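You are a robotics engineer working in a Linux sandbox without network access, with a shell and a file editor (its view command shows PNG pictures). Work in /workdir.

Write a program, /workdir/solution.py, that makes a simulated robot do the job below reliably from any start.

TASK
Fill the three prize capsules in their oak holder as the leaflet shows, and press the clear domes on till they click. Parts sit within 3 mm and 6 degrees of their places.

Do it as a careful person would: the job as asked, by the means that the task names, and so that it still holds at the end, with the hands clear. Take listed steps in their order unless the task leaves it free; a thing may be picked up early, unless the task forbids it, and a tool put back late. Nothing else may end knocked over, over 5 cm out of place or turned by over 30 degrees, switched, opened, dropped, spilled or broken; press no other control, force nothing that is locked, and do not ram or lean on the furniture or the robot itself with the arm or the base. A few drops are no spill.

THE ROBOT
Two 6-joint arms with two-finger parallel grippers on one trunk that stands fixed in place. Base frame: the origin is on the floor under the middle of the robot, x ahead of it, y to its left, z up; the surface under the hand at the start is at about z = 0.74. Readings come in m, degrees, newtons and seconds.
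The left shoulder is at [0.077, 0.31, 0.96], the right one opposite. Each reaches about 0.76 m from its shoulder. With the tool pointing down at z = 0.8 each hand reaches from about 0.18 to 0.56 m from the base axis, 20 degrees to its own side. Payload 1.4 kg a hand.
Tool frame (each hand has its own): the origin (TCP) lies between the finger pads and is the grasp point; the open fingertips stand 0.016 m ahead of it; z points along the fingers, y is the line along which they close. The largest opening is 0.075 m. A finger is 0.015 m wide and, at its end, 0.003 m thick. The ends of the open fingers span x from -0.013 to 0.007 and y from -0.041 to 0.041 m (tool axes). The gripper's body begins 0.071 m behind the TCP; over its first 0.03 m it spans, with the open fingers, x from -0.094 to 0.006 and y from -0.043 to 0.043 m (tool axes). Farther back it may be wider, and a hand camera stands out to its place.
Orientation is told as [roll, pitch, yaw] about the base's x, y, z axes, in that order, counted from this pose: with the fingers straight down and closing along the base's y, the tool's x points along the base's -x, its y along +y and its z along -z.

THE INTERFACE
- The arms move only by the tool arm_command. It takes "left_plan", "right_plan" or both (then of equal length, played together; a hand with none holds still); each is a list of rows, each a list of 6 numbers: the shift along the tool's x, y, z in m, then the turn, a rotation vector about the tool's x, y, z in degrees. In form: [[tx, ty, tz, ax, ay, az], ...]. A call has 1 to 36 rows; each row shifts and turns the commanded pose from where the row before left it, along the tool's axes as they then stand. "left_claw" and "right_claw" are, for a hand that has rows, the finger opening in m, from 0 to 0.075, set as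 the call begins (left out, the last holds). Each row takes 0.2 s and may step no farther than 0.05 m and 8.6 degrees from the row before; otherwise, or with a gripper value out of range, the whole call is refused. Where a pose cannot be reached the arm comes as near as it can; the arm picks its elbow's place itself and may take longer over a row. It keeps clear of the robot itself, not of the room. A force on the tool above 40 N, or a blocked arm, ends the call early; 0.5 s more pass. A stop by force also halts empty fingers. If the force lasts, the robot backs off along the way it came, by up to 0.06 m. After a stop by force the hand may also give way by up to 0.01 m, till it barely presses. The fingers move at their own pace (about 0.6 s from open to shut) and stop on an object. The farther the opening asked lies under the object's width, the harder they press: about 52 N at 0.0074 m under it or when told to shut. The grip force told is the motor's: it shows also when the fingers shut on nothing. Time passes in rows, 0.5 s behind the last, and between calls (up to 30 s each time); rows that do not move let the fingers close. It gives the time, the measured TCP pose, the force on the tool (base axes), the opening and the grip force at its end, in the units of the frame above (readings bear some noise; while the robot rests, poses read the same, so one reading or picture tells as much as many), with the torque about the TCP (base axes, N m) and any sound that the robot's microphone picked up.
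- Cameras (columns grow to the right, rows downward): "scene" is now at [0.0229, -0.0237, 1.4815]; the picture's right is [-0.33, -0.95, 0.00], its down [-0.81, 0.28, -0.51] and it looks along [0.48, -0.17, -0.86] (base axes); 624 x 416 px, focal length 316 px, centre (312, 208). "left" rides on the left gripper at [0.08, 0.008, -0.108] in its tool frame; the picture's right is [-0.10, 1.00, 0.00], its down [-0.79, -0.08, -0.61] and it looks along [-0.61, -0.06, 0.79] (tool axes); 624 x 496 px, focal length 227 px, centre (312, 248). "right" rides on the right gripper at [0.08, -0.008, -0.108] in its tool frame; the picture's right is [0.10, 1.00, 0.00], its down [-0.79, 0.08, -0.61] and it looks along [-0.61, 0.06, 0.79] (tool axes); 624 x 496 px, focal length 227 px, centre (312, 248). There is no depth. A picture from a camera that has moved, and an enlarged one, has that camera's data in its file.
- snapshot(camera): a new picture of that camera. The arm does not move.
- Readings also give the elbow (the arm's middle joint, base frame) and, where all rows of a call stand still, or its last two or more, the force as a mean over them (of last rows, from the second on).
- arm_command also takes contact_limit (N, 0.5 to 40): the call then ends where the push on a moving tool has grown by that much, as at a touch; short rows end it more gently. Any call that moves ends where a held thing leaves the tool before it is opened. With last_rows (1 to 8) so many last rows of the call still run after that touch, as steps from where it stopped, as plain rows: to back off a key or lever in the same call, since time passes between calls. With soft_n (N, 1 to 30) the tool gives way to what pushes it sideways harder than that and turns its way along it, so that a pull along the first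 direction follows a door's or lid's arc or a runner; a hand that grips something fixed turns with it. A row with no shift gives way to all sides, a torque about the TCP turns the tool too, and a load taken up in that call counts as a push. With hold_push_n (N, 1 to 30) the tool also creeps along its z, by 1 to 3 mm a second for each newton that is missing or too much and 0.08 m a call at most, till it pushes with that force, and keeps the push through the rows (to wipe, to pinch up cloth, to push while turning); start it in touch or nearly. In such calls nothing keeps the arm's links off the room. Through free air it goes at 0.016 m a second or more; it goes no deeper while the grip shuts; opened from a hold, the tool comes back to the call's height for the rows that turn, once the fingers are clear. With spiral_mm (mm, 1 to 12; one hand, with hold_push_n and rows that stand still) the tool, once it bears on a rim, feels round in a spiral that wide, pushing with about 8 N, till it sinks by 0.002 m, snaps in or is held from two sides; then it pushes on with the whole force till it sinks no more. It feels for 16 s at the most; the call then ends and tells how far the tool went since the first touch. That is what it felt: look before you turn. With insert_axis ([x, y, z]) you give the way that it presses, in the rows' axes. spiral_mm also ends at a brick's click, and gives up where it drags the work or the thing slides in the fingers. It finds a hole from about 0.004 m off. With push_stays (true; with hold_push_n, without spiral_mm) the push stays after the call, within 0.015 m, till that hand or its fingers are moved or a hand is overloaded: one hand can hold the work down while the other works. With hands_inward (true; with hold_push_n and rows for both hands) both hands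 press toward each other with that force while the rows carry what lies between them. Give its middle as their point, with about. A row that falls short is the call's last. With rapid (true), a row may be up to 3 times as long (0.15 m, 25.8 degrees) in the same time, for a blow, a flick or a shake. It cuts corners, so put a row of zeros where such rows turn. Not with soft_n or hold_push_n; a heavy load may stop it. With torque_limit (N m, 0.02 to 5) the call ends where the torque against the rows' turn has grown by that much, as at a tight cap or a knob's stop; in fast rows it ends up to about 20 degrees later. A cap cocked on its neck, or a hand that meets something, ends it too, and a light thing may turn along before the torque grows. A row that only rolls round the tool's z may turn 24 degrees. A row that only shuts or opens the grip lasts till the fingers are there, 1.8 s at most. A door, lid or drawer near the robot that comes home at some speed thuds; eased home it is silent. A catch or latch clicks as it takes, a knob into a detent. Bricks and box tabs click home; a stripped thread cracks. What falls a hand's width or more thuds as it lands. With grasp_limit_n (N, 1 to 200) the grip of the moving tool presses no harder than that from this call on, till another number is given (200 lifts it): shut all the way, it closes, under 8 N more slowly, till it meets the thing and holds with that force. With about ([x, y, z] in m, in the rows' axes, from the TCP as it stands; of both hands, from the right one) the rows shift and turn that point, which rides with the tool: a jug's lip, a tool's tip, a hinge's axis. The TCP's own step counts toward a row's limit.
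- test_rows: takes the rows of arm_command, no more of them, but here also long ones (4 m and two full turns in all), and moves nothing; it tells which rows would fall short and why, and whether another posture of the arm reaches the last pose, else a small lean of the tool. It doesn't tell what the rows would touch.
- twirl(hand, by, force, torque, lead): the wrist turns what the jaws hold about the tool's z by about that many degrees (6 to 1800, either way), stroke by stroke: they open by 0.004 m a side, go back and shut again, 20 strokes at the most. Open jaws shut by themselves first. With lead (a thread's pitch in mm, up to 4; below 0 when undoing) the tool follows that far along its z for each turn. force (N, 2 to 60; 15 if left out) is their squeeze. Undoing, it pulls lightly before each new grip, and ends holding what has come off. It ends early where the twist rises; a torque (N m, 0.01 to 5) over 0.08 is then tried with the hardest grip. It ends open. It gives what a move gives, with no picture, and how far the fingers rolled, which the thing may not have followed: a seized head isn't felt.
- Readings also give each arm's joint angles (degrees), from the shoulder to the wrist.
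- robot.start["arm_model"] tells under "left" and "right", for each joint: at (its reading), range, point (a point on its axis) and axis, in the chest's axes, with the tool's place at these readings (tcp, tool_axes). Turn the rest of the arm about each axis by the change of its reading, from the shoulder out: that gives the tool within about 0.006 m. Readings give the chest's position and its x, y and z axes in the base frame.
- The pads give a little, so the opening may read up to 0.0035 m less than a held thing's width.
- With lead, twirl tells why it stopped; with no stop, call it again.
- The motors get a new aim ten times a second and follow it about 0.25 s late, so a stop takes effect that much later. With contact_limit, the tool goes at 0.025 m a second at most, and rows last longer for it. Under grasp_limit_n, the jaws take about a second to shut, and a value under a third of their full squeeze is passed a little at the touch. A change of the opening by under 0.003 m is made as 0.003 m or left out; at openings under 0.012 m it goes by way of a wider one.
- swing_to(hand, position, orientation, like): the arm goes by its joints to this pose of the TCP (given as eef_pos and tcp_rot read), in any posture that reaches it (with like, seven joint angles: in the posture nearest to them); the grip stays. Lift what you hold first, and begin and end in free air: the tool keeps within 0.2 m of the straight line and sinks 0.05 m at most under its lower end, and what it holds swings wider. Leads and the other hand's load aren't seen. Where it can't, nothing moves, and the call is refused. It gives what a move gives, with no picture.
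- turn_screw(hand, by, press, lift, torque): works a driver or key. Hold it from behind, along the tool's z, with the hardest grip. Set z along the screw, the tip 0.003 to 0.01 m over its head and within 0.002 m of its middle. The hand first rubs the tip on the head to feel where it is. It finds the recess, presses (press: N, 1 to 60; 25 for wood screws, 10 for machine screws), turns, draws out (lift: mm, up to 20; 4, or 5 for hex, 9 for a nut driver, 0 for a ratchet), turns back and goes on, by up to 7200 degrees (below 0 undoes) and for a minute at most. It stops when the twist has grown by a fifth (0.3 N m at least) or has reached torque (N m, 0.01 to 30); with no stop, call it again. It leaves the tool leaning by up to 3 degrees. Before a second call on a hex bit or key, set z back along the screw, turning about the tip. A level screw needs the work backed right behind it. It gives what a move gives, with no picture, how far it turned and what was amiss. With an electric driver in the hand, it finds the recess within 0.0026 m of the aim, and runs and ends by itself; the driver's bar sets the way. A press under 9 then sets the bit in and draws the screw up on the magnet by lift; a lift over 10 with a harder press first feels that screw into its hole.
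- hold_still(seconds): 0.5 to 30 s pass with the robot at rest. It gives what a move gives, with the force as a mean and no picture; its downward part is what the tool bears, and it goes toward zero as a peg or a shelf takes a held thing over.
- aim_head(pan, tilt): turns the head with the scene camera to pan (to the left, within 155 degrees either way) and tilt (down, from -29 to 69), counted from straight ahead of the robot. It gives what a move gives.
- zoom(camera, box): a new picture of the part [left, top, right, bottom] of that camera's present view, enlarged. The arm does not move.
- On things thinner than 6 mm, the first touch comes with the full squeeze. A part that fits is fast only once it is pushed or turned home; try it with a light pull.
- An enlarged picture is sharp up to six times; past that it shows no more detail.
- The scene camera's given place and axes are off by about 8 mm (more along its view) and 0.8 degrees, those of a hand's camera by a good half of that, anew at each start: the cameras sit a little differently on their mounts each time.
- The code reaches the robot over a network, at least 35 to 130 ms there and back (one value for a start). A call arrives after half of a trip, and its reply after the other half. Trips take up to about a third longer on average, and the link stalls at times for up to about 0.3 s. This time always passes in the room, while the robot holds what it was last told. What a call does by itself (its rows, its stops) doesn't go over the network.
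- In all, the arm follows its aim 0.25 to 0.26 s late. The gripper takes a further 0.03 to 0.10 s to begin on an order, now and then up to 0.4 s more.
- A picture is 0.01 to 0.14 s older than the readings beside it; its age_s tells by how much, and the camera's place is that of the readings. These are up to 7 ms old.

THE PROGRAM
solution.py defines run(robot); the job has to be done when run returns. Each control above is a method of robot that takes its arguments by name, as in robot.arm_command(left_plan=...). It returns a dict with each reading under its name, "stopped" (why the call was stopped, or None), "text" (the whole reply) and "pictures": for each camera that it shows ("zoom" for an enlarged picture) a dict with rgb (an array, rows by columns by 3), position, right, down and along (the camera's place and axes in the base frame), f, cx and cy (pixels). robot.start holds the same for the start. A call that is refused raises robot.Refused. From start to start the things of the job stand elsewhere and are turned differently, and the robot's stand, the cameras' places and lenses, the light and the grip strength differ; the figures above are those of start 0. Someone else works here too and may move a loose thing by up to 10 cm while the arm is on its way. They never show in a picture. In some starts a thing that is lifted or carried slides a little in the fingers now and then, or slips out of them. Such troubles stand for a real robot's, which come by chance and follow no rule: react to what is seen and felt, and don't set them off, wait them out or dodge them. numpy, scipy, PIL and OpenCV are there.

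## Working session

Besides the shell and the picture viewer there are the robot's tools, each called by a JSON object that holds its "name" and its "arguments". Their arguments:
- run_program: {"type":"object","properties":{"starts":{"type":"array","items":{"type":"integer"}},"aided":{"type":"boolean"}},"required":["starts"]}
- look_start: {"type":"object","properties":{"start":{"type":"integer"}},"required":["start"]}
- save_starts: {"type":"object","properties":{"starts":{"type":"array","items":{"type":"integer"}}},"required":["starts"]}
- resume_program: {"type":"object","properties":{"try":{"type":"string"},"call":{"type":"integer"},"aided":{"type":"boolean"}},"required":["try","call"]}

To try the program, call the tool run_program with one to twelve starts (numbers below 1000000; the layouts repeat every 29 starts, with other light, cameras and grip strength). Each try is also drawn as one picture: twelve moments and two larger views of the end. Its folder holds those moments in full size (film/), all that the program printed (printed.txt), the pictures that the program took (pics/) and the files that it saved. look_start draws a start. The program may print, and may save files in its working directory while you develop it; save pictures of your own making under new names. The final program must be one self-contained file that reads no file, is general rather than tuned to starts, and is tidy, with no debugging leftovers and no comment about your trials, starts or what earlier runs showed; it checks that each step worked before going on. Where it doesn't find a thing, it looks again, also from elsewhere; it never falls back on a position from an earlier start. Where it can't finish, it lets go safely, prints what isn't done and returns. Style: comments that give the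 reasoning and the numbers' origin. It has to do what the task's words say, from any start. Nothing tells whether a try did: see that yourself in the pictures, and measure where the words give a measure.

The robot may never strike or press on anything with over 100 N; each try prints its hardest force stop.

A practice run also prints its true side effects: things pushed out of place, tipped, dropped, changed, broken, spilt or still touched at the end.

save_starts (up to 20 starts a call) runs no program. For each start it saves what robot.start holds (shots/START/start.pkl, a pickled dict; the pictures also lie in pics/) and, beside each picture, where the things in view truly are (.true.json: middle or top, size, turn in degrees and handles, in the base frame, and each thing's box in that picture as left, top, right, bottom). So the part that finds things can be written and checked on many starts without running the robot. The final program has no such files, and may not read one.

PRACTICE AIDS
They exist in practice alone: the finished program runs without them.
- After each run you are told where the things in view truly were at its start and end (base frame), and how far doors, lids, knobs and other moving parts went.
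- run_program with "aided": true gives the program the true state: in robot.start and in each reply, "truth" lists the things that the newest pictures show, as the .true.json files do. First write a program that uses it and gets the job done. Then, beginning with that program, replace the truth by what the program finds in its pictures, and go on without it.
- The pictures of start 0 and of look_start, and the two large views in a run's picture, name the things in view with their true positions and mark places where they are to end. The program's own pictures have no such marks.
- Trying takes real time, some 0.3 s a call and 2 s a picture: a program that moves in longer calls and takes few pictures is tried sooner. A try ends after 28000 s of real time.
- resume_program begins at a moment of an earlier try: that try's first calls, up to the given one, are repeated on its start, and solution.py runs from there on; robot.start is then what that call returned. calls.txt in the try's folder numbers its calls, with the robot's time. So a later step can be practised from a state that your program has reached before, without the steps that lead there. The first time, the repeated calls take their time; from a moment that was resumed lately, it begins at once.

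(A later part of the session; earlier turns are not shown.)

```bash
cd /workdir && cat src/d_arm.py src/e_table.py
```

```text
# ---------------------------------------------------------------- arms

JOINTS = [0, 1, 3, 4, 5, 6]  # the third of the seven readings belongs to no joint


class Chain:
    """An arm's kinematics as robot.start gives them; works on many poses at once."""

    def __init__(self, model, chest):
        self.zero, self.limits = np.radians(model["at"])[JOINTS], np.radians(model["range"])[JOINTS]
        self.points = np.array(model["point"])[JOINTS] + chest
        self.axes = np.array(model["axis"])[JOINTS]
        self.axes /= np.linalg.norm(self.axes, axis=1)[:, None]
        axes = Rotation.from_matrix(np.transpose(model["tool_axes"])).as_matrix()
        self.tool = pose(np.array(model["tcp"]) + chest, axes)
        self.twists = np.zeros((6, 4, 4))
        for twist, axis, point in zip(self.twists, self.axes, self.points):
            twist[:3, :3], twist[:3, 3] = np.cross(np.eye(3), axis), np.cross(point, axis)

    def forward(self, joints):
        """Tool poses (n, 4, 4) and their Jacobians (n, 6, 6)."""
        frames = np.tile(np.eye(4), (len(joints), 1, 1))
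        axes, points = np.zeros((2, len(joints), 6, 3))
        for j, twist in enumerate(self.twists):
            axes[:, j] = frames[:, :3, :3] @ self.axes[j]
            points[:, j] = frames[:, :3, :3] @ self.points[j] + frames[:, :3, 3]
            angle = (joints[:, j] - self.zero[j])[:, None, None]
            frames = frames @ (np.eye(4) + np.sin(angle) * twist + (1 - np.cos(angle)) * (twist @ twist))
        tools = frames @ self.tool
        levers = np.cross(axes, tools[:, None, :3, 3] - points)
        return tools, np.concatenate([levers, axes], 2).transpose(0, 2, 1)

    def solve(self, targets, joints=None):
        """Joint angles for the poses, elbow up, and which poses they do reach."""
        if joints is None:
            azimuth = self.azimuth(targets)
            joints = np.tile(np.radians([0, 30, 90, 40, 90, 0]), (len(targets), 1))
            joints[:, 0], joints[:, 5] = -azimuth, wrap(heading_of(targets) - azimuth)
        for _ in range(25):
            tools, jacobians = self.forward(joints)
            turns = turn_of(targets[:, :3, :3] @ tools[:, :3, :3].transpose(0, 2, 1))
            miss = np.c_[targets[:, :3, 3] - tools[:, :3, 3], turns]
            if np.abs(miss).max() < 1e-5:
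                break
            across = jacobians.transpose(0, 2, 1)
            step = np.linalg.solve(across @ jacobians + 2e-5 * np.eye(6), across @ miss[..., None])[..., 0]
            joints = joints + step / np.maximum(1, np.abs(step).max(1, keepdims=True) / 0.4)
        return joints, np.abs(miss).max(1) < 0.3 * MM

    def azimuth(self, poses):
        return np.arctan2(poses[..., 1, 3] - self.points[0, 1], poses[..., 0, 3] - self.points[0, 0])


def heading_of(tools):
    """Where the hand faces: 0 when it closes along y with its camera on the robot's side."""
    return np.arctan2(-tools[..., 0, 1], tools[..., 1, 1])


def hand_axes(heading, lean):
    """The tool's axes with the fingertips leaning forward, away from the camera's side."""
    return turn(UP * heading) @ turn([0, -lean, 0]) @ POINTING_DOWN


class Arm:
    """One arm with its camera. All poses that go in and out are true ones, as far as known.

    errors holds what the readings miss: the base's pose (6), each joint's offset (6), each
    joint's give under the hand's weight (6) and the camera's pose on the hand (6).
    """

    # What the task leads one to expect of these errors.
    EXPECTED = np.r_[spread(12, 6, 0.5, 1.5), np.full(6, 2 * DEG), np.full(6, 2 * DEG),
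                     spread(5, 5, 0.5, 0.5)]
    # N m per radian: a joint's torque over its lag behind the command, as the readings give them.
    STIFFNESS = np.array([80, 80, 80, 10, 10, 10])

    def __init__(self, robot, side):
        self.robot, self.side = robot, side
        self.chain = Chain(robot.start["arm_model"][side], np.array(robot.start["chest position"]))
        picture = robot.start["pictures"][side]
        self.lens = picture["f"], np.array([picture["cx"], picture["cy"]])
        self.mount = inverse(tool_pose(robot.start, side)) @ given_camera(picture)
        self.errors, self.sightings, self.gains = np.zeros(24), [], np.ones(3)
        self.parked, self.gripping, self.clicks = False, False, 0
        self.note(robot.start)

    def note(self, reply):
        self.reply = reply
        self.clicks += any(line.startswith("heard") and ("snap" in line or "click" in line)
                           for line in reply.get("text", "").splitlines())
        self.reading, self.width = tool_pose(reply, self.side), reply[self.side + "_grip_width"]
        coarse = np.radians(reply[self.side + "_joint angles"])[None, JOINTS]
        self.joints = self.chain.solve(self.reading[None], coarse)[0][0]  # the pose has more digits
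        return reply

    # ---- the error model

    def bent(self, joints, errors):
        """What is to be added to the joints' readings; a Jacobian's z row is the weight's lever."""
        return errors[6:12] + errors[12:18] * self.chain.forward(joints)[1][:, 2]

    def base(self, errors):
        foot = pose(self.chain.points[0])
        return nudged(foot, errors[:6]) @ inverse(foot)

    def tools_at(self, joints, errors):
        return self.base(errors) @ self.chain.forward(joints + self.bent(joints, errors))[0]

    def joints_for(self, tools):
        """The readings at which the tool truly has these poses, and which can be had."""
        true, reached = self.chain.solve(inverse(self.base(self.errors)) @ tools)
        return true - self.bent(true - self.bent(true, self.errors), self.errors), reached

    def ease(self, tools):
        """For each pose, how far the joints stay from their stops (below 0: out of reach)."""
        joints, reached = self.joints_for(tools)
        room = np.minimum(joints - self.chain.limits[:, 0], self.chain.limits[:, 1] - joints)
        room[:, 2] -= 14 * DEG  # an arm that is all but straight can't be steered along its length
        return np.where(reached, room.min(1), -1.0)

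    @property
    def tool(self):
        return self.tools_at(self.joints[None], self.errors)[0]

    @property
    def eye(self):
        """The camera's pose on the hand."""
        return nudged(self.mount, self.errors[18:])

    @property
    def camera(self):
        return self.tool @ self.eye

    def learn(self, view, found, true_place, on_hand=False):
        """Refit the errors, now that a thing of known place (on_hand: in tool axes) was seen."""
        # Backlash, which the model leaves out, is some 0.7 mm and 0.15 degrees at the holder.
        slack = spread(0.1, 0.1, 0.3, 0.3) if on_hand else spread(0.7, 0.7, 0.15, 0.15)
        doubt = np.linalg.inv(found.information + 1e-3 * np.eye(6)) + np.diag(slack ** 2)
        weights = np.linalg.inv(np.linalg.cholesky(doubt))
        self.sightings.append((self.joints, inverse(view.camera) @ found.where, true_place, weights, on_hand))
        joints, seen, places, weights, on_hand = map(np.array, zip(*self.sightings))

        def misses(scaled):
            errors = scaled * self.EXPECTED
            tools = np.where(on_hand[:, None, None], np.eye(4), self.tools_at(joints, errors))
            poses = tools @ nudged(self.mount, errors[18:]) @ seen
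            turns = turn_of(poses[:, :3, :3] @ places[:, :3, :3].transpose(0, 2, 1))
            miss = np.c_[poses[:, :3, 3] - places[:, :3, 3], turns]
            return np.r_[(weights @ miss[..., None]).ravel(), scaled]

        best = least_squares(misses, self.errors / self.EXPECTED, loss="soft_l1", f_scale=3, xtol=1e-4)
        self.errors = best.x * self.EXPECTED

    # ---- pictures

    def picture(self, points, still=False):
        """A picture, enlarged to just hold these points; that also exposes it for them."""
        for _ in range(0 if still else 5):  # a picture is older than the readings, so the arm has to rest
            before = self.reading
            self.note(self.robot.hold_still(seconds=0.5))
            if np.all(np.abs(gap(before, self.reading)) < spread(0.5, 0.5, 0.2, 0.2)):
                break
        return enlarged(self.robot, self.side, self.camera, *self.lens, points)

    def look(self, points, blockers=(), still=False):
        return self.view(self.picture(points, still), blockers)

    def view(self, picture, blockers=()):
        hand = [apply(self.tool, piece) for piece in hand_pieces(self.width)]
        return View(picture, self.camera, self.gains).behind(hand + list(blockers))

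    # ---- moves

    def send(self, poses, rest=2, claw=None, **options):
        """Command the steps between these poses (as read). The arm creeps on for 0.5 s, hence rest."""
        steps = [inverse(before) @ after for before, after in zip(poses, poses[1:])]
        rows = [[*map(float, step[:3, 3]), *map(float, np.degrees(turn_of(step[:3, :3])))] for step in steps]
        rows += [[0] * 6] * rest
        if claw is not None:
            options[self.side + "_claw"], self.gripping = float(min(claw, 0.075)), claw == 0
        self.parked = False
        for first in range(0, len(rows), 36):
            reply = self.note(self.robot.arm_command(**{self.side + "_plan": rows[first:first + 36]}, **options))
            if reply["stopped"]:
                raise Trouble("the %s arm was stopped: %s" % (self.side, reply["stopped"]))

    def open(self, width):
        self.send([], rest=4, claw=width)

    def close(self, force):
        self.send([], rest=7, claw=0, grasp_limit_n=force)  # under a limit the jaws take a second

    def route(self, start, end, pace):
        """Joint angles, a set for each row, that go gently from start to end by pace a row at most."""
        tools = self.chain.forward(np.linspace(start, end, 11))[0]
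        steps = np.array([gap(before, after) for before, after in zip(tools, tools[1:])])
        rows = max(np.linalg.norm(steps[:, :3], axis=1).max() / pace, np.linalg.norm(steps[:, 3:], axis=1).max() / (7 * DEG))
        share = np.linspace(0, 1, int(1.5 * 10 * rows) + 2)[:, None]
        return start + (end - start) * share ** 2 * (3 - 2 * share)

    def reach(self, tools):
        joints, reached = self.joints_for(np.array(tools))
        if not reached.all():
            raise Trouble("the %s arm doesn't reach" % self.side)
        return joints

    def sweep(self, tool, pace=35 * MM, **options):
        """To the pose by the joints' shortest way, which keeps them all in range."""
        self.send(list(self.chain.forward(self.route(self.joints, self.reach([tool])[0], pace))[0]), **options)

    def line(self, tool, pace=15 * MM, **options):
        """Straight to the pose, by pace a row at most."""
        way = gap(self.reading, self.chain.forward(self.reach([tool]))[0][0])
        count = int(max(np.linalg.norm(way[:3]) / pace, np.linalg.norm(way[3:]) / (5 * DEG))) + 1
        self.send([nudged(self.reading, way * k / count) for k in range(count + 1)], **options)

    def settle(self, tool, across=1 * MM, height=1.5 * MM):
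        """Bring the tool to within so much of the pose; gives False if something is in its way.

        Friction leaves it short of its aim, so what is left is commanded again. Turning back in
        height takes 7 mm of command; twice as much without effect means a touch, of some 4 N.
        """
        lag = np.zeros(3)
        for k in range(20):
            before = self.tool
            miss = gap(before, tool)
            if np.hypot(*miss[:2]) < across * (1 + k / 20) and abs(miss[2]) < height * (1 + k / 20):
                break
            miss[2] *= abs(miss[2]) > height / 2
            self.line(nudged(before, 0.85 * miss), pace=4 * MM)
            lag += 0.85 * miss[:3] - gap(before, self.tool)[:3]
            if np.linalg.norm(lag) > 15 * MM:
                self.line(shifted(self.tool, -0.7 * lag))
                return False
        return True

    def press(self, point, forces):
        """Push straight down on a point of the held thing with each force in turn, till it clicks.

        The joints are springs. A command straight down would push outward too, with half the
        force, so each joint is wound up by just the torque that the straight push asks of it.
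        """
        start, wound, clicks = self.joints, np.zeros(6), self.clicks
        lever = point - self.tool[:3, 3]
        for force in forces:
            read, true = self.chain.forward(np.array([self.joints, self.joints + self.bent(self.joints[None], self.errors)[0]]))[1]
            felt = -np.r_[self.reply[self.side + "_mean force"], self.reply[self.side + "_wrist_torque"]]
            wanted = np.r_[-UP * force, np.cross(lever, -UP * force)]
            more = 0.85 * (true.T @ wanted - read.T @ felt) / self.STIFFNESS
            self.send(list(self.chain.forward(self.route(start + wound, start + wound + more, 6 * MM))[0]), rest=3)
            wound += more
            if self.clicks > clicks:
                break
        self.send(list(self.chain.forward(self.route(start + wound, start, 15 * MM))[0]))

    # ---- calibration

    def viewpoints(self, holder, count):
        """Poses as unlike as may be, from which the whole holder shows above the fingertips."""
        draws = np.random.default_rng(0).uniform([-0.12, -0.1, 0.12, -50 * DEG, 0],
                                                 [0.05, 0.1, 0.2, 50 * DEG, 35 * DEG], (1500, 5))
        tools = np.array([pose(holder[:3, 3] + draw[:3], hand_axes(self.chain.azimuth(holder) + draw[3], draw[4]))
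                          for draw in draws])
        local = np.array([apply(inverse(tool @ self.mount) @ holder, HOLDER.points) for tool in tools])
        slant = local[..., :2] / local[..., 2:]  # tangents; the picture ends at 1.37 and 1.09
        tools = tools[np.all((slant > [-1.25, -0.95]) & (slant < [1.25, -0.15]), (1, 2))]
        tools = tools[self.ease(tools) > 12 * DEG]
        joints = self.joints_for(tools)[0] * [2, 2, 1, 1, 1, 0.6]  # the inner joints move the hand most
        chosen = [np.linalg.norm(joints - joints.mean(0), axis=1).argmin()]
        while len(chosen) < count:
            chosen.append(np.linalg.norm(joints[:, None] - joints[chosen], axis=2).min(1).argmax())
        return tools[chosen]

    def see_fingers(self):
        """Learn how the camera sits on the hand; gives whether the fingertips were made out."""
        tips = Shape("fingertips", [finger(side, self.width)[0] for side in (1, -1)])
        roots = np.array([[x, y, z] for x in (10, -60) for y in (-70, 70) for z in (-7, -30)]) * MM
        view = View(self.picture(around(tips, self.tool, 8 * MM)), self.mount).behind([roots])
        found = hunt(view, tips, variants(np.eye(4), range(-12, 13, 3)), spread(6, 6, 0.5, 0.5), 12 * MM, 1 * MM)
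        if found.support > 0.75:
            self.learn(view, found, np.eye(4), on_hand=True)
        return found.support > 0.75

    def calibrate(self, room):
        fingers, views, holder = False, 0, room.holder
        things = [piece for thing in room.things for piece in placed(*thing)]
        for tool in self.viewpoints(holder, 12):
            self.sweep(tool, claw=0.075)
            fingers = fingers or self.see_fingers()
            # At first the holder may be 6 degrees and some centimetres from where it is expected.
            doubt, step = (10 * MM, 2 * MM) if views else (40 * MM, 4 * MM)
            picture = self.picture(around(HOLDER, holder, doubt))
            guesses = variants(holder, (-5, 0, 5)) if views else variants(holder, range(-32, 33, 8), range(-6, 7, 3))
            view = self.view(picture, things if views else ())
            found = hunt(view, HOLDER, guesses, spread(30, 30, 6, 6), doubt, step, keep=10)
            if found.support > 0.75:
                if not views:
                    self.gains = white_balance(picture)
                self.learn(view, found, holder)
                views += 1
            if fingers and views >= 5:
                return
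        raise Trouble("the %s hand's camera doesn't make out the holder or its fingers" % self.side)

    def park(self):
        """Straight up, then to the robot's side, out of the head camera's way and the other arm's."""
        if not self.parked:
            above = np.array(variants(self.tool, range(20, int((TABLE + 0.15 - self.tool[2, 3]) / MM), 20)))
            if len(above) and self.ease(above)[0] > 0:
                self.line(above[self.ease(above) > 0][-1], pace=25 * MM, rest=0)
            self.sweep(pose([0.22, 0.52 if self.side == "left" else -0.52, 1.0], POINTING_DOWN))
            self.parked = True


# ---------------------------------------------------------------- the table

Thing = namedtuple("Thing", "shape where")


def over_holder(holder, where, margin=0):
    return np.linalg.norm(np.maximum(np.abs((inverse(holder) @ where)[:2, 3]) - HOLDER_HALF, 0)) <= margin


def seats(holder):
    """The poses of the three cups in their holes, from left to right."""
    return [holder @ pose([0, k * HOLE_PITCH, SEAT]) for k in (1, 0, -1)]


def resting(view, pixel, shape, holder):
    """Where a thing may stand whose middle shows at this pixel: in a hole, else on or off the holder."""
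    foot = {level: upright(view.on_level(pixel, TABLE + level + shape.height / 2) - UP * shape.height / 2)
            for level in (0, SEAT, HOLDER_HEIGHT)}
    if any(apart(seat, foot[SEAT]) < 12 * MM for seat in seats(holder)):
        return foot[SEAT]
    return foot[HOLDER_HEIGHT if over_holder(holder, foot[HOLDER_HEIGHT]) else 0]


def showing(shape, where):
    """The model that fits a thing at that height: a cup in a hole doesn't show its foot."""
    in_hole = abs(where[2, 3] - TABLE - SEAT) < HOLE_DEPTH / 2
    return shape.seated if in_hole and shape in CUPS.values() else shape


def coloured_finds(view, shape, holder):
    """The places where a patch of this thing's colour and size has its outline too: (score, pose)."""
    mask = cv2.morphologyEx(np.uint8(view.likeness(shape) > 0.5), cv2.MORPH_CLOSE, np.ones((3, 3)))
    _, _, stats, middles = cv2.connectedComponentsWithStats(mask)
    yaws = np.arange(0, 360 / shape.folds, 18) if shape in CHARMS.values() else (0,)
    finds = []
    for area, middle in zip(stats[1:, cv2.CC_STAT_AREA], middles[1:] + 0.5):
        place = resting(view, middle, shape, holder)
        if 0.12 < area / (np.pi * (shape.radius * view.scale(place[:3, 3])) ** 2) < 2:
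            seen = view if place[2, 3] < TABLE + MM else view.behind([])
            finds.append(max((search(seen, showing(shape, place), guess, 8 * MM, 1 * MM)
                              for guess in variants(place, yaws=yaws)), key=lambda find: find[0]))
    return finds


def round_finds(view):
    """The places on the table where grey edges run like a dome's: (score, pose)."""
    block = 30 * MM  # within so much, the outline's perspective hardly changes
    blocks = np.array([[x, y, TABLE] for x in np.arange(0.18, 0.8, 2 * block) for y in np.arange(-0.6, 0.61, 2 * block)])
    finds = [search(view, DOME, upright(middle), block, 2 * MM) for middle in blocks[view.shows(view.project(blocks), -20)]]
    finds = [search(view, DOME, where, 3 * MM, 1 * MM) for score, where in finds if score > 0.3]
    kept = []
    for score, where in sorted(finds, key=lambda find: -find[0]):
        grey = np.median(sample(view.chroma, view.project(apply(where, DOME.pieces[1]))[None])) < 0.2
        if grey and all(apart(where, other) > 1.5 * DOME.radius for _, other in kept):
            kept.append((score, where))
    return kept


def bare_table(view):
    """Mask of the table top: the largest smooth grey area, with the shadows that lie on it."""
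    grey = cv2.GaussianBlur(view.tone.mean(2), (0, 0), 0.7)
    plain = view.chroma < 0.2
    smooth = plain & (np.hypot(*np.gradient(grey)) < 0.22)
    _, labels, stats, _ = cv2.connectedComponentsWithStats(np.uint8(smooth), connectivity=4)
    table = labels == 1 + stats[1:, cv2.CC_STAT_AREA].argmax()
    usual = cv2.blur(grey * table, (61, 61)) / (cv2.blur(np.float32(table), (61, 61)) + 1e-3)
    shadows = plain & (grey < usual)
    return cv2.morphologyEx(np.uint8(table | shadows), cv2.MORPH_CLOSE, np.ones((7, 7)))


def things_in(view, holder, known, doubted):
    """The known things and those that show besides: cups, charms, domes on the table, the tube.

    doubted are things that a closer look has shown not to be there.
    """
    ground = np.float32(np.maximum(bare_table(view), 1 - view.uncovered(placed(HOLDER, holder))))
    things = list(known)

    def credit(shape, score, where):
        """The leaflets show the same things; the real ones have the table all round them."""
        surround = view.project(apply(where, ring(shape.radius + 12 * MM, shape.height / 2)))
        share = sample(ground, surround[None]).mean()
        taken = things + [thing for thing in doubted if thing.shape is shape]
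        free = all(apart(where, other) > max(shape.radius, taker.radius) for taker, other in taken)
        sunk = where[2, 3] < TABLE + MM and over_holder(holder, where, shape.radius / 2)
        return score * min(1, share / 0.8) * (free and not sunk)

    hidden = view.behind(view.blockers + placed(HOLDER, holder))
    for shape in (*CUPS.values(), *CHARMS.values()):
        if all(thing.shape is not shape for thing in things):
            finds = [(credit(shape, *find), find[1]) for find in coloured_finds(hidden, shape, holder)]
            score, where = max(finds, key=lambda find: find[0], default=(0, None))
            if score > 0.3:
                things.append(Thing(shape, where))
    hidden = view.behind(hidden.blockers + [piece for thing in things for piece in placed(*thing)])
    for score, where in round_finds(hidden):
        # A collar 76 mm up shows where a dome's middle would.
        foot = view.on_level(view.project(where[:3, 3] + UP * 12 * MM), TABLE + 76 * MM) - UP * 76 * MM
        tube_score, tube = search(hidden, TUBE, upright(foot), 8 * MM, 1 * MM)
        if tube_score > max(0.6, score - 0.1) and not over_holder(holder, tube, 3 * TUBE.radius):
            things.append(Thing(TUBE, tube))
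        elif credit(DOME, score, where) > 0.5:
            things.append(Thing(DOME, where))
    return things


class Room:
    """What stands on the table: the holder, the known things and a height map of all the rest."""

    CELL, CORNER, CELLS = 4 * MM, np.array([0.0, -0.8]), (225, 400)
    LEVELS = np.array([3, 8, 15, 25, 40, 60, 80, 110, 150, 200]) * MM

    def __init__(self, view, holder, things):
        self.holder, self.things = holder, things
        known = placed(HOLDER, holder) + [piece for thing in things for piece in placed(*thing)]
        clutter = (1 - bare_table(view)) * cv2.erode(view.uncovered(known), np.ones((7, 7)))
        clutter = cv2.morphologyEx(clutter, cv2.MORPH_OPEN, np.ones((5, 5)))
        # One picture gives no heights, but nothing floats: a column can only be filled as far up
        # as it is all clutter in the picture.
        cells = self.CORNER + self.CELL * np.stack(np.indices(self.CELLS), -1)
        filled, self.distances = np.ones(self.CELLS, bool), []
        for level in self.LEVELS[:-1]:
            pixels = view.project(np.dstack([cells, np.full(self.CELLS, TABLE + level)]))
            filled &= (sample(clutter, pixels) > 0.5) & (view.shows(pixels) | bool(self.distances))
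            self.distances.append(np.minimum(cv2.distanceTransform(np.uint8(~filled), cv2.DIST_L2, 5), 1e3) * self.CELL)

    def having(self, things):
        room = copy.copy(self)
        room.things = things
        return room

    def without(self, where):
        """The room less what stands right at that place."""
        return self.having([thing for thing in self.things if apart(thing.where, where) > 10 * MM])

    def pieces(self):
        return placed(HOLDER, self.holder) + [piece for thing in self.things for piece in placed(*thing)]

    def clearance(self, points):
        """How far each point is from the nearest thing (below 0: inside one)."""
        def distance(beside, above):
            return np.hypot(np.maximum(beside, 0), np.maximum(above, 0)) + np.minimum(np.maximum(beside, above), 0)

        height = points[..., 2] - TABLE
        beyond = np.abs(apply(inverse(self.holder), points)[..., :2]) - HOLDER_HALF
        nearest = distance(distance(beyond[..., 0], beyond[..., 1]), height - HOLDER_HEIGHT)
        for shape, where in self.things:
            beside = np.linalg.norm(points[..., :2] - where[:2, 3], axis=-1) - shape.radius
            nearest = np.minimum(nearest, distance(beside, points[..., 2] - where[2, 3] - shape.height))
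        cell = np.clip(np.int32((points[..., :2] - self.CORNER) / self.CELL + 0.5), 0, np.array(self.CELLS) - 1)
        for beside, top in zip(self.distances, self.LEVELS[1:]):
            nearest = np.minimum(nearest, distance(beside[cell[..., 0], cell[..., 1]], height - top))
        return nearest


class Head:
    """The head camera. The holder, level on the table, fixes its pose and so the world's frame."""

    def __init__(self, robot):
        self.robot, self.holder = robot, None

    def aim(self, pan, tilt):
        """Turn the head and find the holder from there; gives whether it was found."""
        self.robot.aim_head(pan=pan, tilt=tilt)
        self.robot.hold_still(seconds=0.5)
        wide = self.robot.snapshot(camera="scene")["pictures"]["scene"]
        self.camera, self.lens = given_camera(wide), (wide["f"], np.array([wide["cx"], wide["cy"]]))
        view = View(wide, self.camera)
        guesses = [guess for y in (-0.15, 0.15)
                   for guess in variants(upright([0.46, y, TABLE]), yaws=range(-40, 41, 4))]
        rough = max((search(view, HOLDER, guess, 0.15, 5 * MM) for guess in guesses), key=lambda f: f[0])[1]
        picture = self.picture(around(HOLDER, rough, 50 * MM))
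        self.gains = white_balance(picture)
        found = hunt(View(picture, self.camera), HOLDER, variants(rough, (-16, -8, 0, 8, 16), (-2, 0, 2)),
                     spread(20, 12, 0.8, 3), 12 * MM, 2 * MM)
        if found.support < 0.6:
            return False
        if self.holder is None:
            self.holder = upright([*found.where[:2, 3], TABLE], yaw_of(found.where))
        self.camera = self.holder @ inverse(found.where) @ self.camera
        return True

    def picture(self, points):
        return enlarged(self.robot, "scene", self.camera, *self.lens, points)

    def look(self, points):
        return View(self.picture(points), self.camera, self.gains)

    def panorama(self, near, far):
        """The table from x = near to far, put together from two enlarged pictures."""
        ends = apply(inverse(self.camera), [[near, 0, TABLE], [far, 0, TABLE]])
        top, bottom = np.sort(ends[:, 1] / ends[:, 2])  # as tangents, like the width
        width = 1.49 * (bottom - top)  # a picture is half again as wide as it is high
        halves = [[[start, top, 1], [start + width, bottom, 1]] for start in (0.01 - width, -0.01)]
        pictures = [self.picture(apply(self.camera, corners)) for corners in halves]
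        return View(stitched(pictures), self.camera, white_balance(pictures[0]))


def stitched(pictures):
    """Pictures of one camera, from left to right, as one; each is exposed like its neighbour."""
    first = pictures[0]
    focal, (rows, columns) = first["f"], first["rgb"].shape[:2]
    whole = np.zeros((rows, int(first["cx"] - pictures[-1]["cx"] * focal / pictures[-1]["f"]) + columns - 1, 3), np.float32)
    for picture in pictures:
        scale = focal / picture["f"]
        shift = np.array([first["cx"], first["cy"]]) - scale * np.array([picture["cx"], picture["cy"]]) + (scale - 1) / 2
        tile = cv2.warpAffine(np.float32(picture["rgb"]), np.c_[scale * np.eye(2), shift], whole.shape[1::-1],
                              flags=cv2.INTER_CUBIC, borderMode=cv2.BORDER_REPLICATE)
        left = max(int(shift[0]) + 2, 0) * (picture is not first)
        if left:
            tile *= np.median(whole[:, left:left + 4], (0, 1)) / np.median(tile[:, left:left + 4], (0, 1))
        whole[:, left:] = tile[:, left:]
    return dict(first, rgb=np.maximum(whole, 0))
```

```bash
cd /workdir && cat src/f_plan.py; cat dev/log.py dev/util.py dev/show.py dev/p.sh
```

```text
# ---------------------------------------------------------------- grasps

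# tip: height of the fingertips over the part's foot; touch: of the middle of the gripped wall.
# A cup is gripped by its band, with the tips 4 mm above the holder when it is in its hole.
# The forces hold these parts of a few grams firmly and squash them by about a millimetre.
Grip = namedtuple("Grip", "tip touch spare force")
GRIPS = {DOME: Grip(3 * MM, 8 * MM, 14 * MM, 25),
         **{cup: Grip(13 * MM, 18 * MM, 14 * MM, 25) for cup in CUPS.values()},
         **{charm: Grip(3 * MM, 7 * MM, 14 * MM, 14) for charm in CHARMS.values()}}
LEANS = np.arange(8, 45, 4) * DEG  # a lean lengthens the reach; past 45 the camera meets the table
HOVER = 35 * MM  # this far above its grasp, the hand clears the part and sees it well


def grasp(shape, lean):
    """The tool's pose in the axes of a part that it grips at heading 0.

    The fingers are wedges of 42 degrees; the part's axis goes through the wedge's middle.
    """
    axes, grip = hand_axes(0, lean), GRIPS[shape]
    near, far = np.array([[6, 0, 16.5], [-5, 0, 16.5]]) * MM @ axes.T  # the tip's two corners
    z = grip.tip - min(near[2], far[2])
    front = far[0] + (grip.touch - z - far[2]) * np.tan(42 * DEG - lean)
    back = near[0] - (grip.touch - z - near[2]) * np.tan(lean)
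    return pose([-(front + back) / 2, 0, z], axes)


def width_across(shape, headings):
    """How wide the part is between fingers at these headings (in its own axes)."""
    return np.ptp(shape.points[:, :2] @ np.array([-np.sin(headings), np.cos(headings)]), axis=0)


def hold_at(shape, heading, lean):
    """The tool's pose in the axes of a part that it grips at this heading, midway between its sides."""
    facing = upright([0, 0, 0], heading)
    across = shape.points @ facing[:3, 1]
    return facing @ shifted(grasp(shape, lean), [0, (across.min() + across.max()) / 2, 0])


def hand_points(opening):
    """Points all over the hand, in tool axes, and how much room each needs besides."""
    fingers = [(1 - share) * piece[:4] + share * piece[4:] for side in (1, -1)
               for piece in finger(side, opening)[:3] for share in (0, 0.5)]
    fingers = np.vstack(fingers + [(cut[:2] + cut[2:]) / 2 for cut in fingers])
    body = np.array([[x, y, z] for x in (-94, -45, 6) for y in (-45, 0, 45) for z in (-65, -100)]) * MM
    camera = np.array([[45, 0, -113], [85, 8, -113], [85, -8, -113]]) * MM
    return np.vstack([fingers, body, camera]), np.repeat([0, 6 * MM, 28 * MM], [len(fingers), len(body), len(camera)])


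def hand_clearance(room, tools, opening, load=np.zeros((0, 3))):
    """For each pose, how near the hand and its load (points in tool axes) come to anything."""
    points, needs = hand_points(opening)
    points = np.vstack([points, load]) @ tools[:, :3, :3].transpose(0, 2, 1) + tools[:, None, :3, 3]
    return (room.clearance(points) - np.r_[needs, np.zeros(len(load))]).min(1)


def awkwardness(arm, room, shape, where, headings, opening):
    """A cost for each lean (rows) and heading (columns) of the hand with the part at this place.

    A cost of 1 is what 12 degrees to a joint's stop, or 3 mm to the next thing, is worth.
    """
    tools = np.array([where @ hold_at(shape, heading - yaw_of(where), lean) for lean in LEANS for heading in headings])
    ease = arm.ease(np.vstack([tools, tools + pose(UP * 0.06) - np.eye(4)])).reshape(2, -1).min(0)
    clearance = hand_clearance(room.without(where), tools, opening) / MM
    cost = (12 * DEG / ease) ** 2 + 9 / np.maximum(clearance, 0.7) ** 2 + 10 * np.maximum(0.7 - clearance, 0)
    cost = np.where(ease > 2 * DEG, cost, np.inf).reshape(len(LEANS), len(headings))
    # The arm is calibrated round a lean of 20 degrees and a straight wrist.
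    twist = wrap(headings - arm.chain.azimuth(where))
    return cost + ((LEANS[:, None] - 20 * DEG) / (16 * DEG)) ** 2 + (twist / (80 * DEG)) ** 2


# One way to take a part and put it down: hold is the tool's pose in the part's axes, goal the
# part's pose where it is put.
Plan = namedtuple("Plan", "cost arm hold opening goal")


def plan_with(arm, room, thing, goal):
    """The least awkward way for this arm to take the thing to the goal; the lean stays the same."""
    shape, where = thing
    fan = np.arange(-110, 111, 10) * DEG
    taking, putting = arm.chain.azimuth(where) + fan, arm.chain.azimuth(goal) + fan
    extra = 0
    if shape in CHARMS.values():
        # Flat pads turn a charm till it lies with its narrow way between them.
        ways = np.arange(0, 360, 2) * DEG
        widths = width_across(shape, ways)
        steady = ways[(widths <= np.roll(widths, 1)) & (widths < np.roll(widths, -1))]
        taking = yaw_of(where) + steady
        # What is left of the turn has to be made up by turning the cup.
        extra = np.abs(wrap(putting - steady[:, None] - yaw_of(goal))) / (40 * DEG)
        extra = extra + (width_across(shape, steady)[:, None] - widths.min()) / (3 * MM)
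    widths = width_across(shape, taking - yaw_of(where))
    opening = widths.max() + GRIPS[shape].spare
    costs = (awkwardness(arm, room, shape, where, taking, opening)[:, :, None] + extra
             + awkwardness(arm, room, shape, goal, putting, opening - 4 * MM)[:, None, :])
    lean, take, put = np.unravel_index(costs.argmin(), costs.shape)
    heading = taking[take] - yaw_of(where)
    return Plan(costs.min(), arm, hold_at(shape, heading, LEANS[lean]),
                widths[take] + GRIPS[shape].spare, upright(goal[:3, 3], putting[put] - heading))


def best_plan(arms, room, thing, goal):
    return min((plan_with(arm, room, thing, goal) for arm in arms), key=lambda plan: plan.cost)


def turning_plan(arms, room, thing, angle):
    """The least awkward way to turn a cup where it stands, and by how much of the angle."""
    angle = np.clip(angle, -75 * DEG, 75 * DEG)
    opening, plans = 2 * thing.shape.radius + GRIPS[thing.shape].spare - 4 * MM, []
    for arm in arms:
        fan = arm.chain.azimuth(thing.where) + np.arange(-80, 81, 10) * DEG - angle / 2
        costs = np.max([awkwardness(arm, room, *thing, fan + angle * share, opening) for share in (0, 0.5, 1)], 0)
        lean, first = np.unravel_index(costs.argmin(), costs.shape)
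        hold = hold_at(thing.shape, fan[first] - yaw_of(thing.where), LEANS[lean])
        plans.append(Plan(costs.min(), arm, hold, opening, thing.where))
    plan = min(plans, key=lambda plan: plan.cost)
    return (plan, angle) if plan.cost < 6 or abs(angle) < 20 * DEG else turning_plan(arms, room, thing, 0.6 * angle)


def free_spot(arms, room):
    """A place on the table with room all round, which these arms reach well."""
    spots = np.array([[x, y, TABLE] for x in np.arange(0.26, 0.46, 0.01) for y in np.arange(-0.4, 0.41, 0.01)])
    bases = np.array([arm.chain.points[0, :2] for arm in arms])
    stretch = np.abs(np.linalg.norm(spots[:, None, :2] - bases, axis=2) - 0.42).max(1)
    return upright(spots[(np.minimum(room.clearance(spots), 0.07) - 0.3 * stretch).argmax()], yaw_of(room.holder))


def travel(arm, room, tool, opening, load=np.zeros((0, 3))):
    """Up as far as need be, across, and down to the pose.

    On the move the arm is up to a centimetre off its path; twice that is kept clear.
    """
    here = arm.tool
    for level in np.arange(min(here[2, 3], tool[2, 3]), TABLE + 0.25, 0.01):
        ends = [shifted(end, UP * max(level - end[2, 3], 0)) for end in (here, tool)]
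        way = arm.tools_at(np.linspace(*arm.joints_for(np.array(ends))[0], 25), arm.errors)
        needed = np.minimum(np.minimum(*(np.linalg.norm(way[:, :2, 3] - end[:2, 3], axis=1) for end in ends)) / 3, 20 * MM)
        if np.all(hand_clearance(room, way, opening, load) > needed) and way[:, 2, 3].min() > level - 15 * MM:
            break
    if ends[0][2, 3] > here[2, 3] + 2 * MM:
        arm.line(ends[0], rest=0)
    arm.sweep(ends[1], **({"pace": 25 * MM} if len(load) else {"claw": opening}))
    if ends[1][2, 3] > tool[2, 3] + 2 * MM:
        arm.line(tool)




# ======================= DEV LOGGING (not in the final program)
import pickle, time, inspect
U = np.array([MM] * 3 + [DEG] * 3)
np.set_printoptions(linewidth=200, suppress=True, precision=1)
LOG = []; STATE = {}
_view_init = View.__init__
def _vi(self, picture, camera, gains=(1, 1, 1)):
    _view_init(self, picture, camera, gains); self.picture, self.gains = picture, gains
View.__init__ = _vi
def _name(shape):
    for k, v in CUPS.items():
        if shape is v: return "CUPS['%s']" % k
        if shape is v.seated: return "CUPS['%s'].seated" % k
    for k, v in CHARMS.items():
        if shape is v: return "CHARMS['%s']" % k
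    return {id(DOME): 'DOME', id(DOME.lifted): 'DOME.lifted', id(HOLDER): 'HOLDER'}.get(id(shape), shape.name)
_hunt = hunt
def hunt(view, shape, guesses, sigma, reach, step, keep=4):
    f = _hunt(view, shape, guesses, sigma, reach, step, keep)
    who = '/'.join(fr.function for fr in inspect.stack(0)[1:4][::-1]); mid = guesses[len(guesses) // 2]
    print('   [%d] %s %s sup %.2f vis %.2f off' % (len(LOG), who, shape.name, f.support, f.visible), gap(mid, f.where) / U, 'at', f.where[:3, 3] / MM, 'yaw %.1f' % (yaw_of(f.where) / DEG))
    pic = dict(view.picture); pic['rgb'] = cv2.imencode('.png', np.uint8(pic['rgb']))[1]
    LOG.append(dict(who=who, shape=_name(shape), pic=pic, camera=view.camera, gains=view.gains, blockers=view.blockers, guesses=guesses, sigma=sigma, reach=reach, step=step, keep=keep, fit=tuple(f), truth=STATE.get('truth'), call=STATE['calls']))
    return f
_loop_signs = loop_signs
def loop_signs(*a):
    s = _loop_signs(*a); print('   loop', np.round(s * 100)); return s
class Spy:
    def __init__(self, robot): self.r = robot; self.Refused = robot.Refused; self.start = robot.start; STATE['calls'] = 0
    def __getattr__(self, name):
        def call(**k):
            r = getattr(self.r, name)(**k); STATE['calls'] += 1; STATE['t'] = r.get('t', STATE.get('t'))
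            if r.get('truth'): STATE['truth'] = r['truth']
            extra = [l for l in r.get('text', '').split('\n') if l.startswith(('heard', 'stopped'))]
            if r.get('stopped') or extra: print('   !! call', STATE['calls'], name, r.get('stopped'), extra)
            return r
        return call
def _trace(owner, name, show=lambda *a, **k: '', after=lambda r, *a, **k: ''):
    f = getattr(owner, name) if owner else globals()[name]
    def g(*a, **k):
        text = show(*a, **k)
        if text: print('%s %s  (call %d, t %.0f, cpu %.0f)' % (name, text, STATE['calls'], STATE.get('t') or 0, time.process_time()))
        n = STATE['calls']; r = f(*a, **k); STATE['n'] = STATE['calls'] - n
        text = after(r, *a, **k)
        if text: print('  ', name, '->', text)
        return r
    setattr(owner, name, g) if owner else globals().__setitem__(name, g)
def _plan(p): return '%s cost %.1f lean %.0f goal %s yaw %.0f' % (p.arm.side, p.cost, np.degrees(np.arccos(-p.hold[2, 2])), p.goal[:2, 3] / MM, yaw_of(p.goal) / DEG)
def _truth(shape, where):
    T = [t for t in STATE.get('truth') or [] if shape.name.split()[-1] in t['name']]
    if not T: return ''
    t = min(T, key=lambda t: np.linalg.norm(np.array(t['centre'][:2]) - where[:2, 3])); return 'TRUTH %s yaw %.0f tilt %s' % (t['centre'], t['yaw'] + 90, t['tilt'])
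_trace(Job, 'achieve', lambda j, s, a: '== ' + s.__name__ + ' ' + ' '.join(getattr(x, 'name', '') for x in a))
_trace(Job, 'carry', lambda j, t, p, put: '%s at %s %s %s' % (t.shape.name, t.where[:3, 3] / MM, put.__name__, _plan(p)))
_trace(Job, 'turn_cup', lambda j, s, a: '%.1f' % (a / DEG))
_trace(Job, 'survey', after=lambda r, j, *a: ' '.join('%s(%d,%d)' % (t.shape.name.split()[0], *(t.where[:2, 3] / MM)) for t in j.room.things[len(j.fitted):]))
_trace(Job, 'charm_in_cup', after=lambda r, j, c, s: 'none' if r is None else 'off %s yaw %.1f ' % (gap(s, r)[:2] / MM, wrap(yaw_of(r) - yaw_of(s)) / DEG) + _truth(c, s) + ' cup ' + _truth(CUPS['pink'], s))
_trace(Job, 'in_place', after=lambda r, j, c, s: '%s ' % r + _truth(c, s) + ' cup ' + _truth(CUPS['pink'], s))
_trace(Job, 'close_up', after=lambda r, j, t: r.shape in CHARMS.values() and 'yaw %.1f ' % (yaw_of(r.where) / DEG) + _truth(*r))
_trace(Arm, 'settle', after=lambda r, a, t, *x: '%s n %d miss %s F %s' % (r, STATE['n'], gap(a.tool, t) / U, a.reply[a.side + '_force']))
_trace(Arm, 'close', after=lambda r, a, f: 'width %.1f' % (a.width / MM))
_trace(Arm, 'press', after=lambda r, a, *x: 'n %d clicks %d' % (STATE['n'], a.clicks))
_dipped = dipped
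def dipped(goal, hold, opening):
    STATE['drop'] = (goal, hold); r = _dipped(goal, hold, opening); print('   dipped %.1f' % (((r @ inverse(hold))[2, 3] - goal[2, 3]) / MM)); return r
_put_charm = Job.put_charm
def put_charm(j, c, p):
    STATE['charm'] = (j, c); return _put_charm(j, c, p)
Job.put_charm = put_charm
_release = release
def release(arm, opening):
    if STATE.get('drop'):
        goal, hold = STATE.pop('drop'); j, c = STATE['charm']
        v = j.look_at_both(arm, c, hold, shifted(goal, -UP * 12 * MM))
        try:
            sh = j.see_cup(arm, goal, placed(c, arm.tool @ inverse(hold)), v); print('   PREDROP cup moved', sh / MM, 'charm-cup', ((arm.tool @ inverse(hold))[:2, 3] - goal[:2, 3] - sh[:2]) / MM, 'heading %.0f' % (heading_of(arm.tool) / DEG), _truth(c, goal))
        except Trouble as e: print(e)
    _release(arm, opening)
_survey = Job.survey
def survey(j, *a):
    _survey(j, *a)
    if len(STATE.setdefault('rooms', [])) < 1 or STATE.get('keep'): STATE['rooms'].append(0); pickle.dump((j.room.holder, j.room.distances, [(_name(s), w) for s, w in j.room.things]), open('room.pkl', 'wb'))
Job.survey = survey
_run = run
def run(robot):
    try: _run(Spy(robot))
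    finally:
        print('END calls', STATE['calls'], 't', STATE.get('t'), 'cpu %.0f' % time.process_time()); pickle.dump(LOG, open('log.pkl', 'wb'))
import sys,glob,pickle,json,time
from PIL import Image
for _f in sorted(glob.glob('/workdir/src/[a-z]_*.py')): exec(compile(open(_f).read(),_f,'exec'))
np.set_printoptions(linewidth=200,suppress=True,precision=2)
def overlay(view,items,k=1,crop=None):
    im=cv2.resize(np.clip(255*(view.rgb/255)**.75,0,255).astype(np.uint8),None,fx=k,fy=k,interpolation=cv2.INTER_CUBIC)
    for it in items:
        shape,where=it[:2]; pts=visible_edges(view.behind(it[2]) if len(it)>2 and len(it[2]) else view,shape,where,count=70)[0]
        P=apply(where,pts)
        if hasattr(shape,'loop'): P=np.vstack([P,apply(where,shape.loop+ring(2*MM,0,0,8))])
        for u in view.project(P): cv2.circle(im,(int((u[0]*k-.5)*16),int((u[1]*k-.5)*16)),14,(0,255,255) if len(it)<4 else it[3],-1,cv2.LINE_AA,4)
    if crop is not None:
        c=view.project(crop[0])*k; im=cv2.getRectSubPix(im,(crop[1],crop[1]),(float(c[0]),float(c[1])))
    return im
def sheet(ims,cols,name='/workdir/tmp/m.png',labels=None):
    h=max(i.shape[0] for i in ims);w=max(i.shape[1] for i in ims); W=np.zeros((h*((len(ims)+cols-1)//cols),w*cols,3),np.uint8)
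    for i,m in enumerate(ims):
        m=m.copy()
        if labels: cv2.putText(m,str(labels[i]),(3,13),0,.45,(255,255,0),1,cv2.LINE_AA)
        W[h*(i//cols):h*(i//cols)+m.shape[0],w*(i%cols):w*(i%cols)+m.shape[1]]=m
    Image.fromarray(W).save(name)
def grey_gains(rgb):
    m=np.median(rgb.reshape(-1,3),0); return m.mean()/m
from scipy.spatial import cKDTree
U=np.array([MM]*3+[DEG]*3)
def refine(build,x,sx,obs,rounds=5,reach=2.5,verbose=True):
    """obs: list of [view,pose,blockers,prior pose,sigma]; joint shape fit, poses marginalised"""
    x=np.array(x,float);x0=x.copy();sx=np.array(sx,float)
    for it in range(rounds):
        sh=build(x); Hs=np.diag(sx**-2.);g=(x0-x)/sx**2; sup=[];rms=[]
        alts=[build(x+.05*np.eye(len(x))[i]*np.minimum(sx,1)) for i in range(len(x))]
        for o in obs:
            v,w,bl,pr,sg=o; v=v.behind(bl); f=fit(v,sh,pr,sg,.0008,start=w); o[1]=w=f.where; sup.append(f.support)
            pts,n,_,_=visible_edges(v,sh,w); W=apply(w,pts); u=v.project(W); rc=max(reach,.0005*v.scale(w[:3,3]))
            off,sl=slopes(v.tone,u,n,rc); m,stv=peaks(off,np.linalg.norm(sl,axis=2),rc)
            wt=(stv>.12)/(1+(m/(.3*rc))**2)**2/(.5*rc)**2; rms.append(np.sqrt((wt*m*m).sum()/wt.sum()))
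            Jp=np.array([((v.project(apply(nudged(w,1e-5*e),pts))-u)*n).sum(1)/1e-5 for e in np.eye(6)]).T
            def dist(s2):
                p2,n2,_=edges_of(v,s2,w,900); u2=v.project(apply(w,p2)); d,i=cKDTree(np.c_[u2,3*n2]).query(np.c_[u,3*n]); return np.clip(((u2[i]-u)*n2[i]).sum(1),-1.5,1.5)*(d<2)
            d0=dist(sh); Jx=np.array([(dist(a)-d0)/(.05*min(sx[i],1)) for i,a in enumerate(alts)]).T
            A=Jp.T@(Jp*wt[:,None])+np.diag(sg**-2.); B=Jp.T@(Jx*wt[:,None]); b=Jp.T@(wt*m)+gap(w,pr)/sg**2
            Hs+=Jx.T@(Jx*wt[:,None])-B.T@np.linalg.solve(A,B); g+=Jx.T@(wt*m)-B.T@np.linalg.solve(A,b)
        x=x+np.linalg.solve(Hs,g)
        if verbose: print(it,x,'sup',np.mean(sup).round(3),'rms',np.mean(rms).round(3))
    print('sd',np.sqrt(np.diag(np.linalg.inv(Hs))), 'sups',np.round(sup,2))
    return x

def plot(series,title='',w=300,h=220):
    im=np.full((h,w,3),255,np.uint8); X=np.concatenate([s[0] for s in series]);Y=np.concatenate([s[1] for s in series])
    x0,x1,y0,y1=X.min(),X.max()+1e-9,Y.min(),Y.max()+1e-9
    cols=[(0,0,200),(200,0,0),(0,140,0),(0,0,0),(200,120,0)]
    for s,c in zip(series,cols):
        P=np.c_[10+(np.array(s[0])-x0)/(x1-x0)*(w-20),h-20-(np.array(s[1])-y0)/(y1-y0)*(h-45)]
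        if len(s)<3: cv2.polylines(im,[np.int32(P*16)],False,c,1,cv2.LINE_AA,4)
        for p in P: cv2.circle(im,(int(p[0]),int(p[1])),2,c,-1)
    cv2.putText(im,f'{title}',(3,12),0,.4,(0,0,0),1,cv2.LINE_AA); cv2.putText(im,f'x {x0:.2f}..{x1:.2f} y {y0:.2f}..{y1:.2f}',(3,h-4),0,.4,(0,0,0),1,cv2.LINE_AA)
    return im

def load_log(run):
    return pickle.load(open(f'/workdir/runs/{run}/log.pkl','rb'))
def entry(e):
    pic=dict(e['pic']); pic['rgb']=cv2.imdecode(pic['rgb'],1)
    v=View(pic,e['camera'],e['gains']).behind(e['blockers'])
    return v,(eval(e['shape']) if e['shape']!='fingertips' else None),Fit(*e['fit'])
# usage: show.py run idx... [-c cols] [-k scale] [-r (raw too)]
exec(open('/workdir/dev/util.py').read())
a=sys.argv[1:]; opt=lambda f,d:(type(d)(a.pop(a.index(f)+1)),a.remove(f))[0] if f in a else d
cols=opt('-c',3);k=opt('-k',0.8);raw=opt('-r',0); crop=opt('-p',0)
ims=[];lab=[];cache={}
for x in a:
    if '_' in x: run=x; L=load_log(run); continue
    e=L[int(x)]; v,sh,f=entry(e); cr=(f.where[:3,3]+UP*sh.height/2,crop) if crop else None
    if raw: ims.append(overlay(v,[],k,cr)); lab.append('')
    ims.append(overlay(v,[(sh,f.where)],k,cr)); lab.append(f"{run[:3]} {x} {e['who'].split('/')[-2:]} {f.support:.2f}")
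sheet(ims,cols,labels=lab)
#!/bin/bash
# compact log: p.sh run [from-pattern] 
sed -n "/${2:-fit_cup}/,/${3:-ZZZZ}/p" /workdir/runs/$1/printed.txt | grep -v "settle -> True\|survey ->\|close -> \|g/in_place/sight" | sed -E 's/\] [a-z_<>]+\/([a-z_<>]+\/[a-z_]+)/] \1/; s/ +/ /g; s/\(call ([0-9]+), t [0-9]+, cpu [0-9]+\)/#\1/' | cut -c1-150
```

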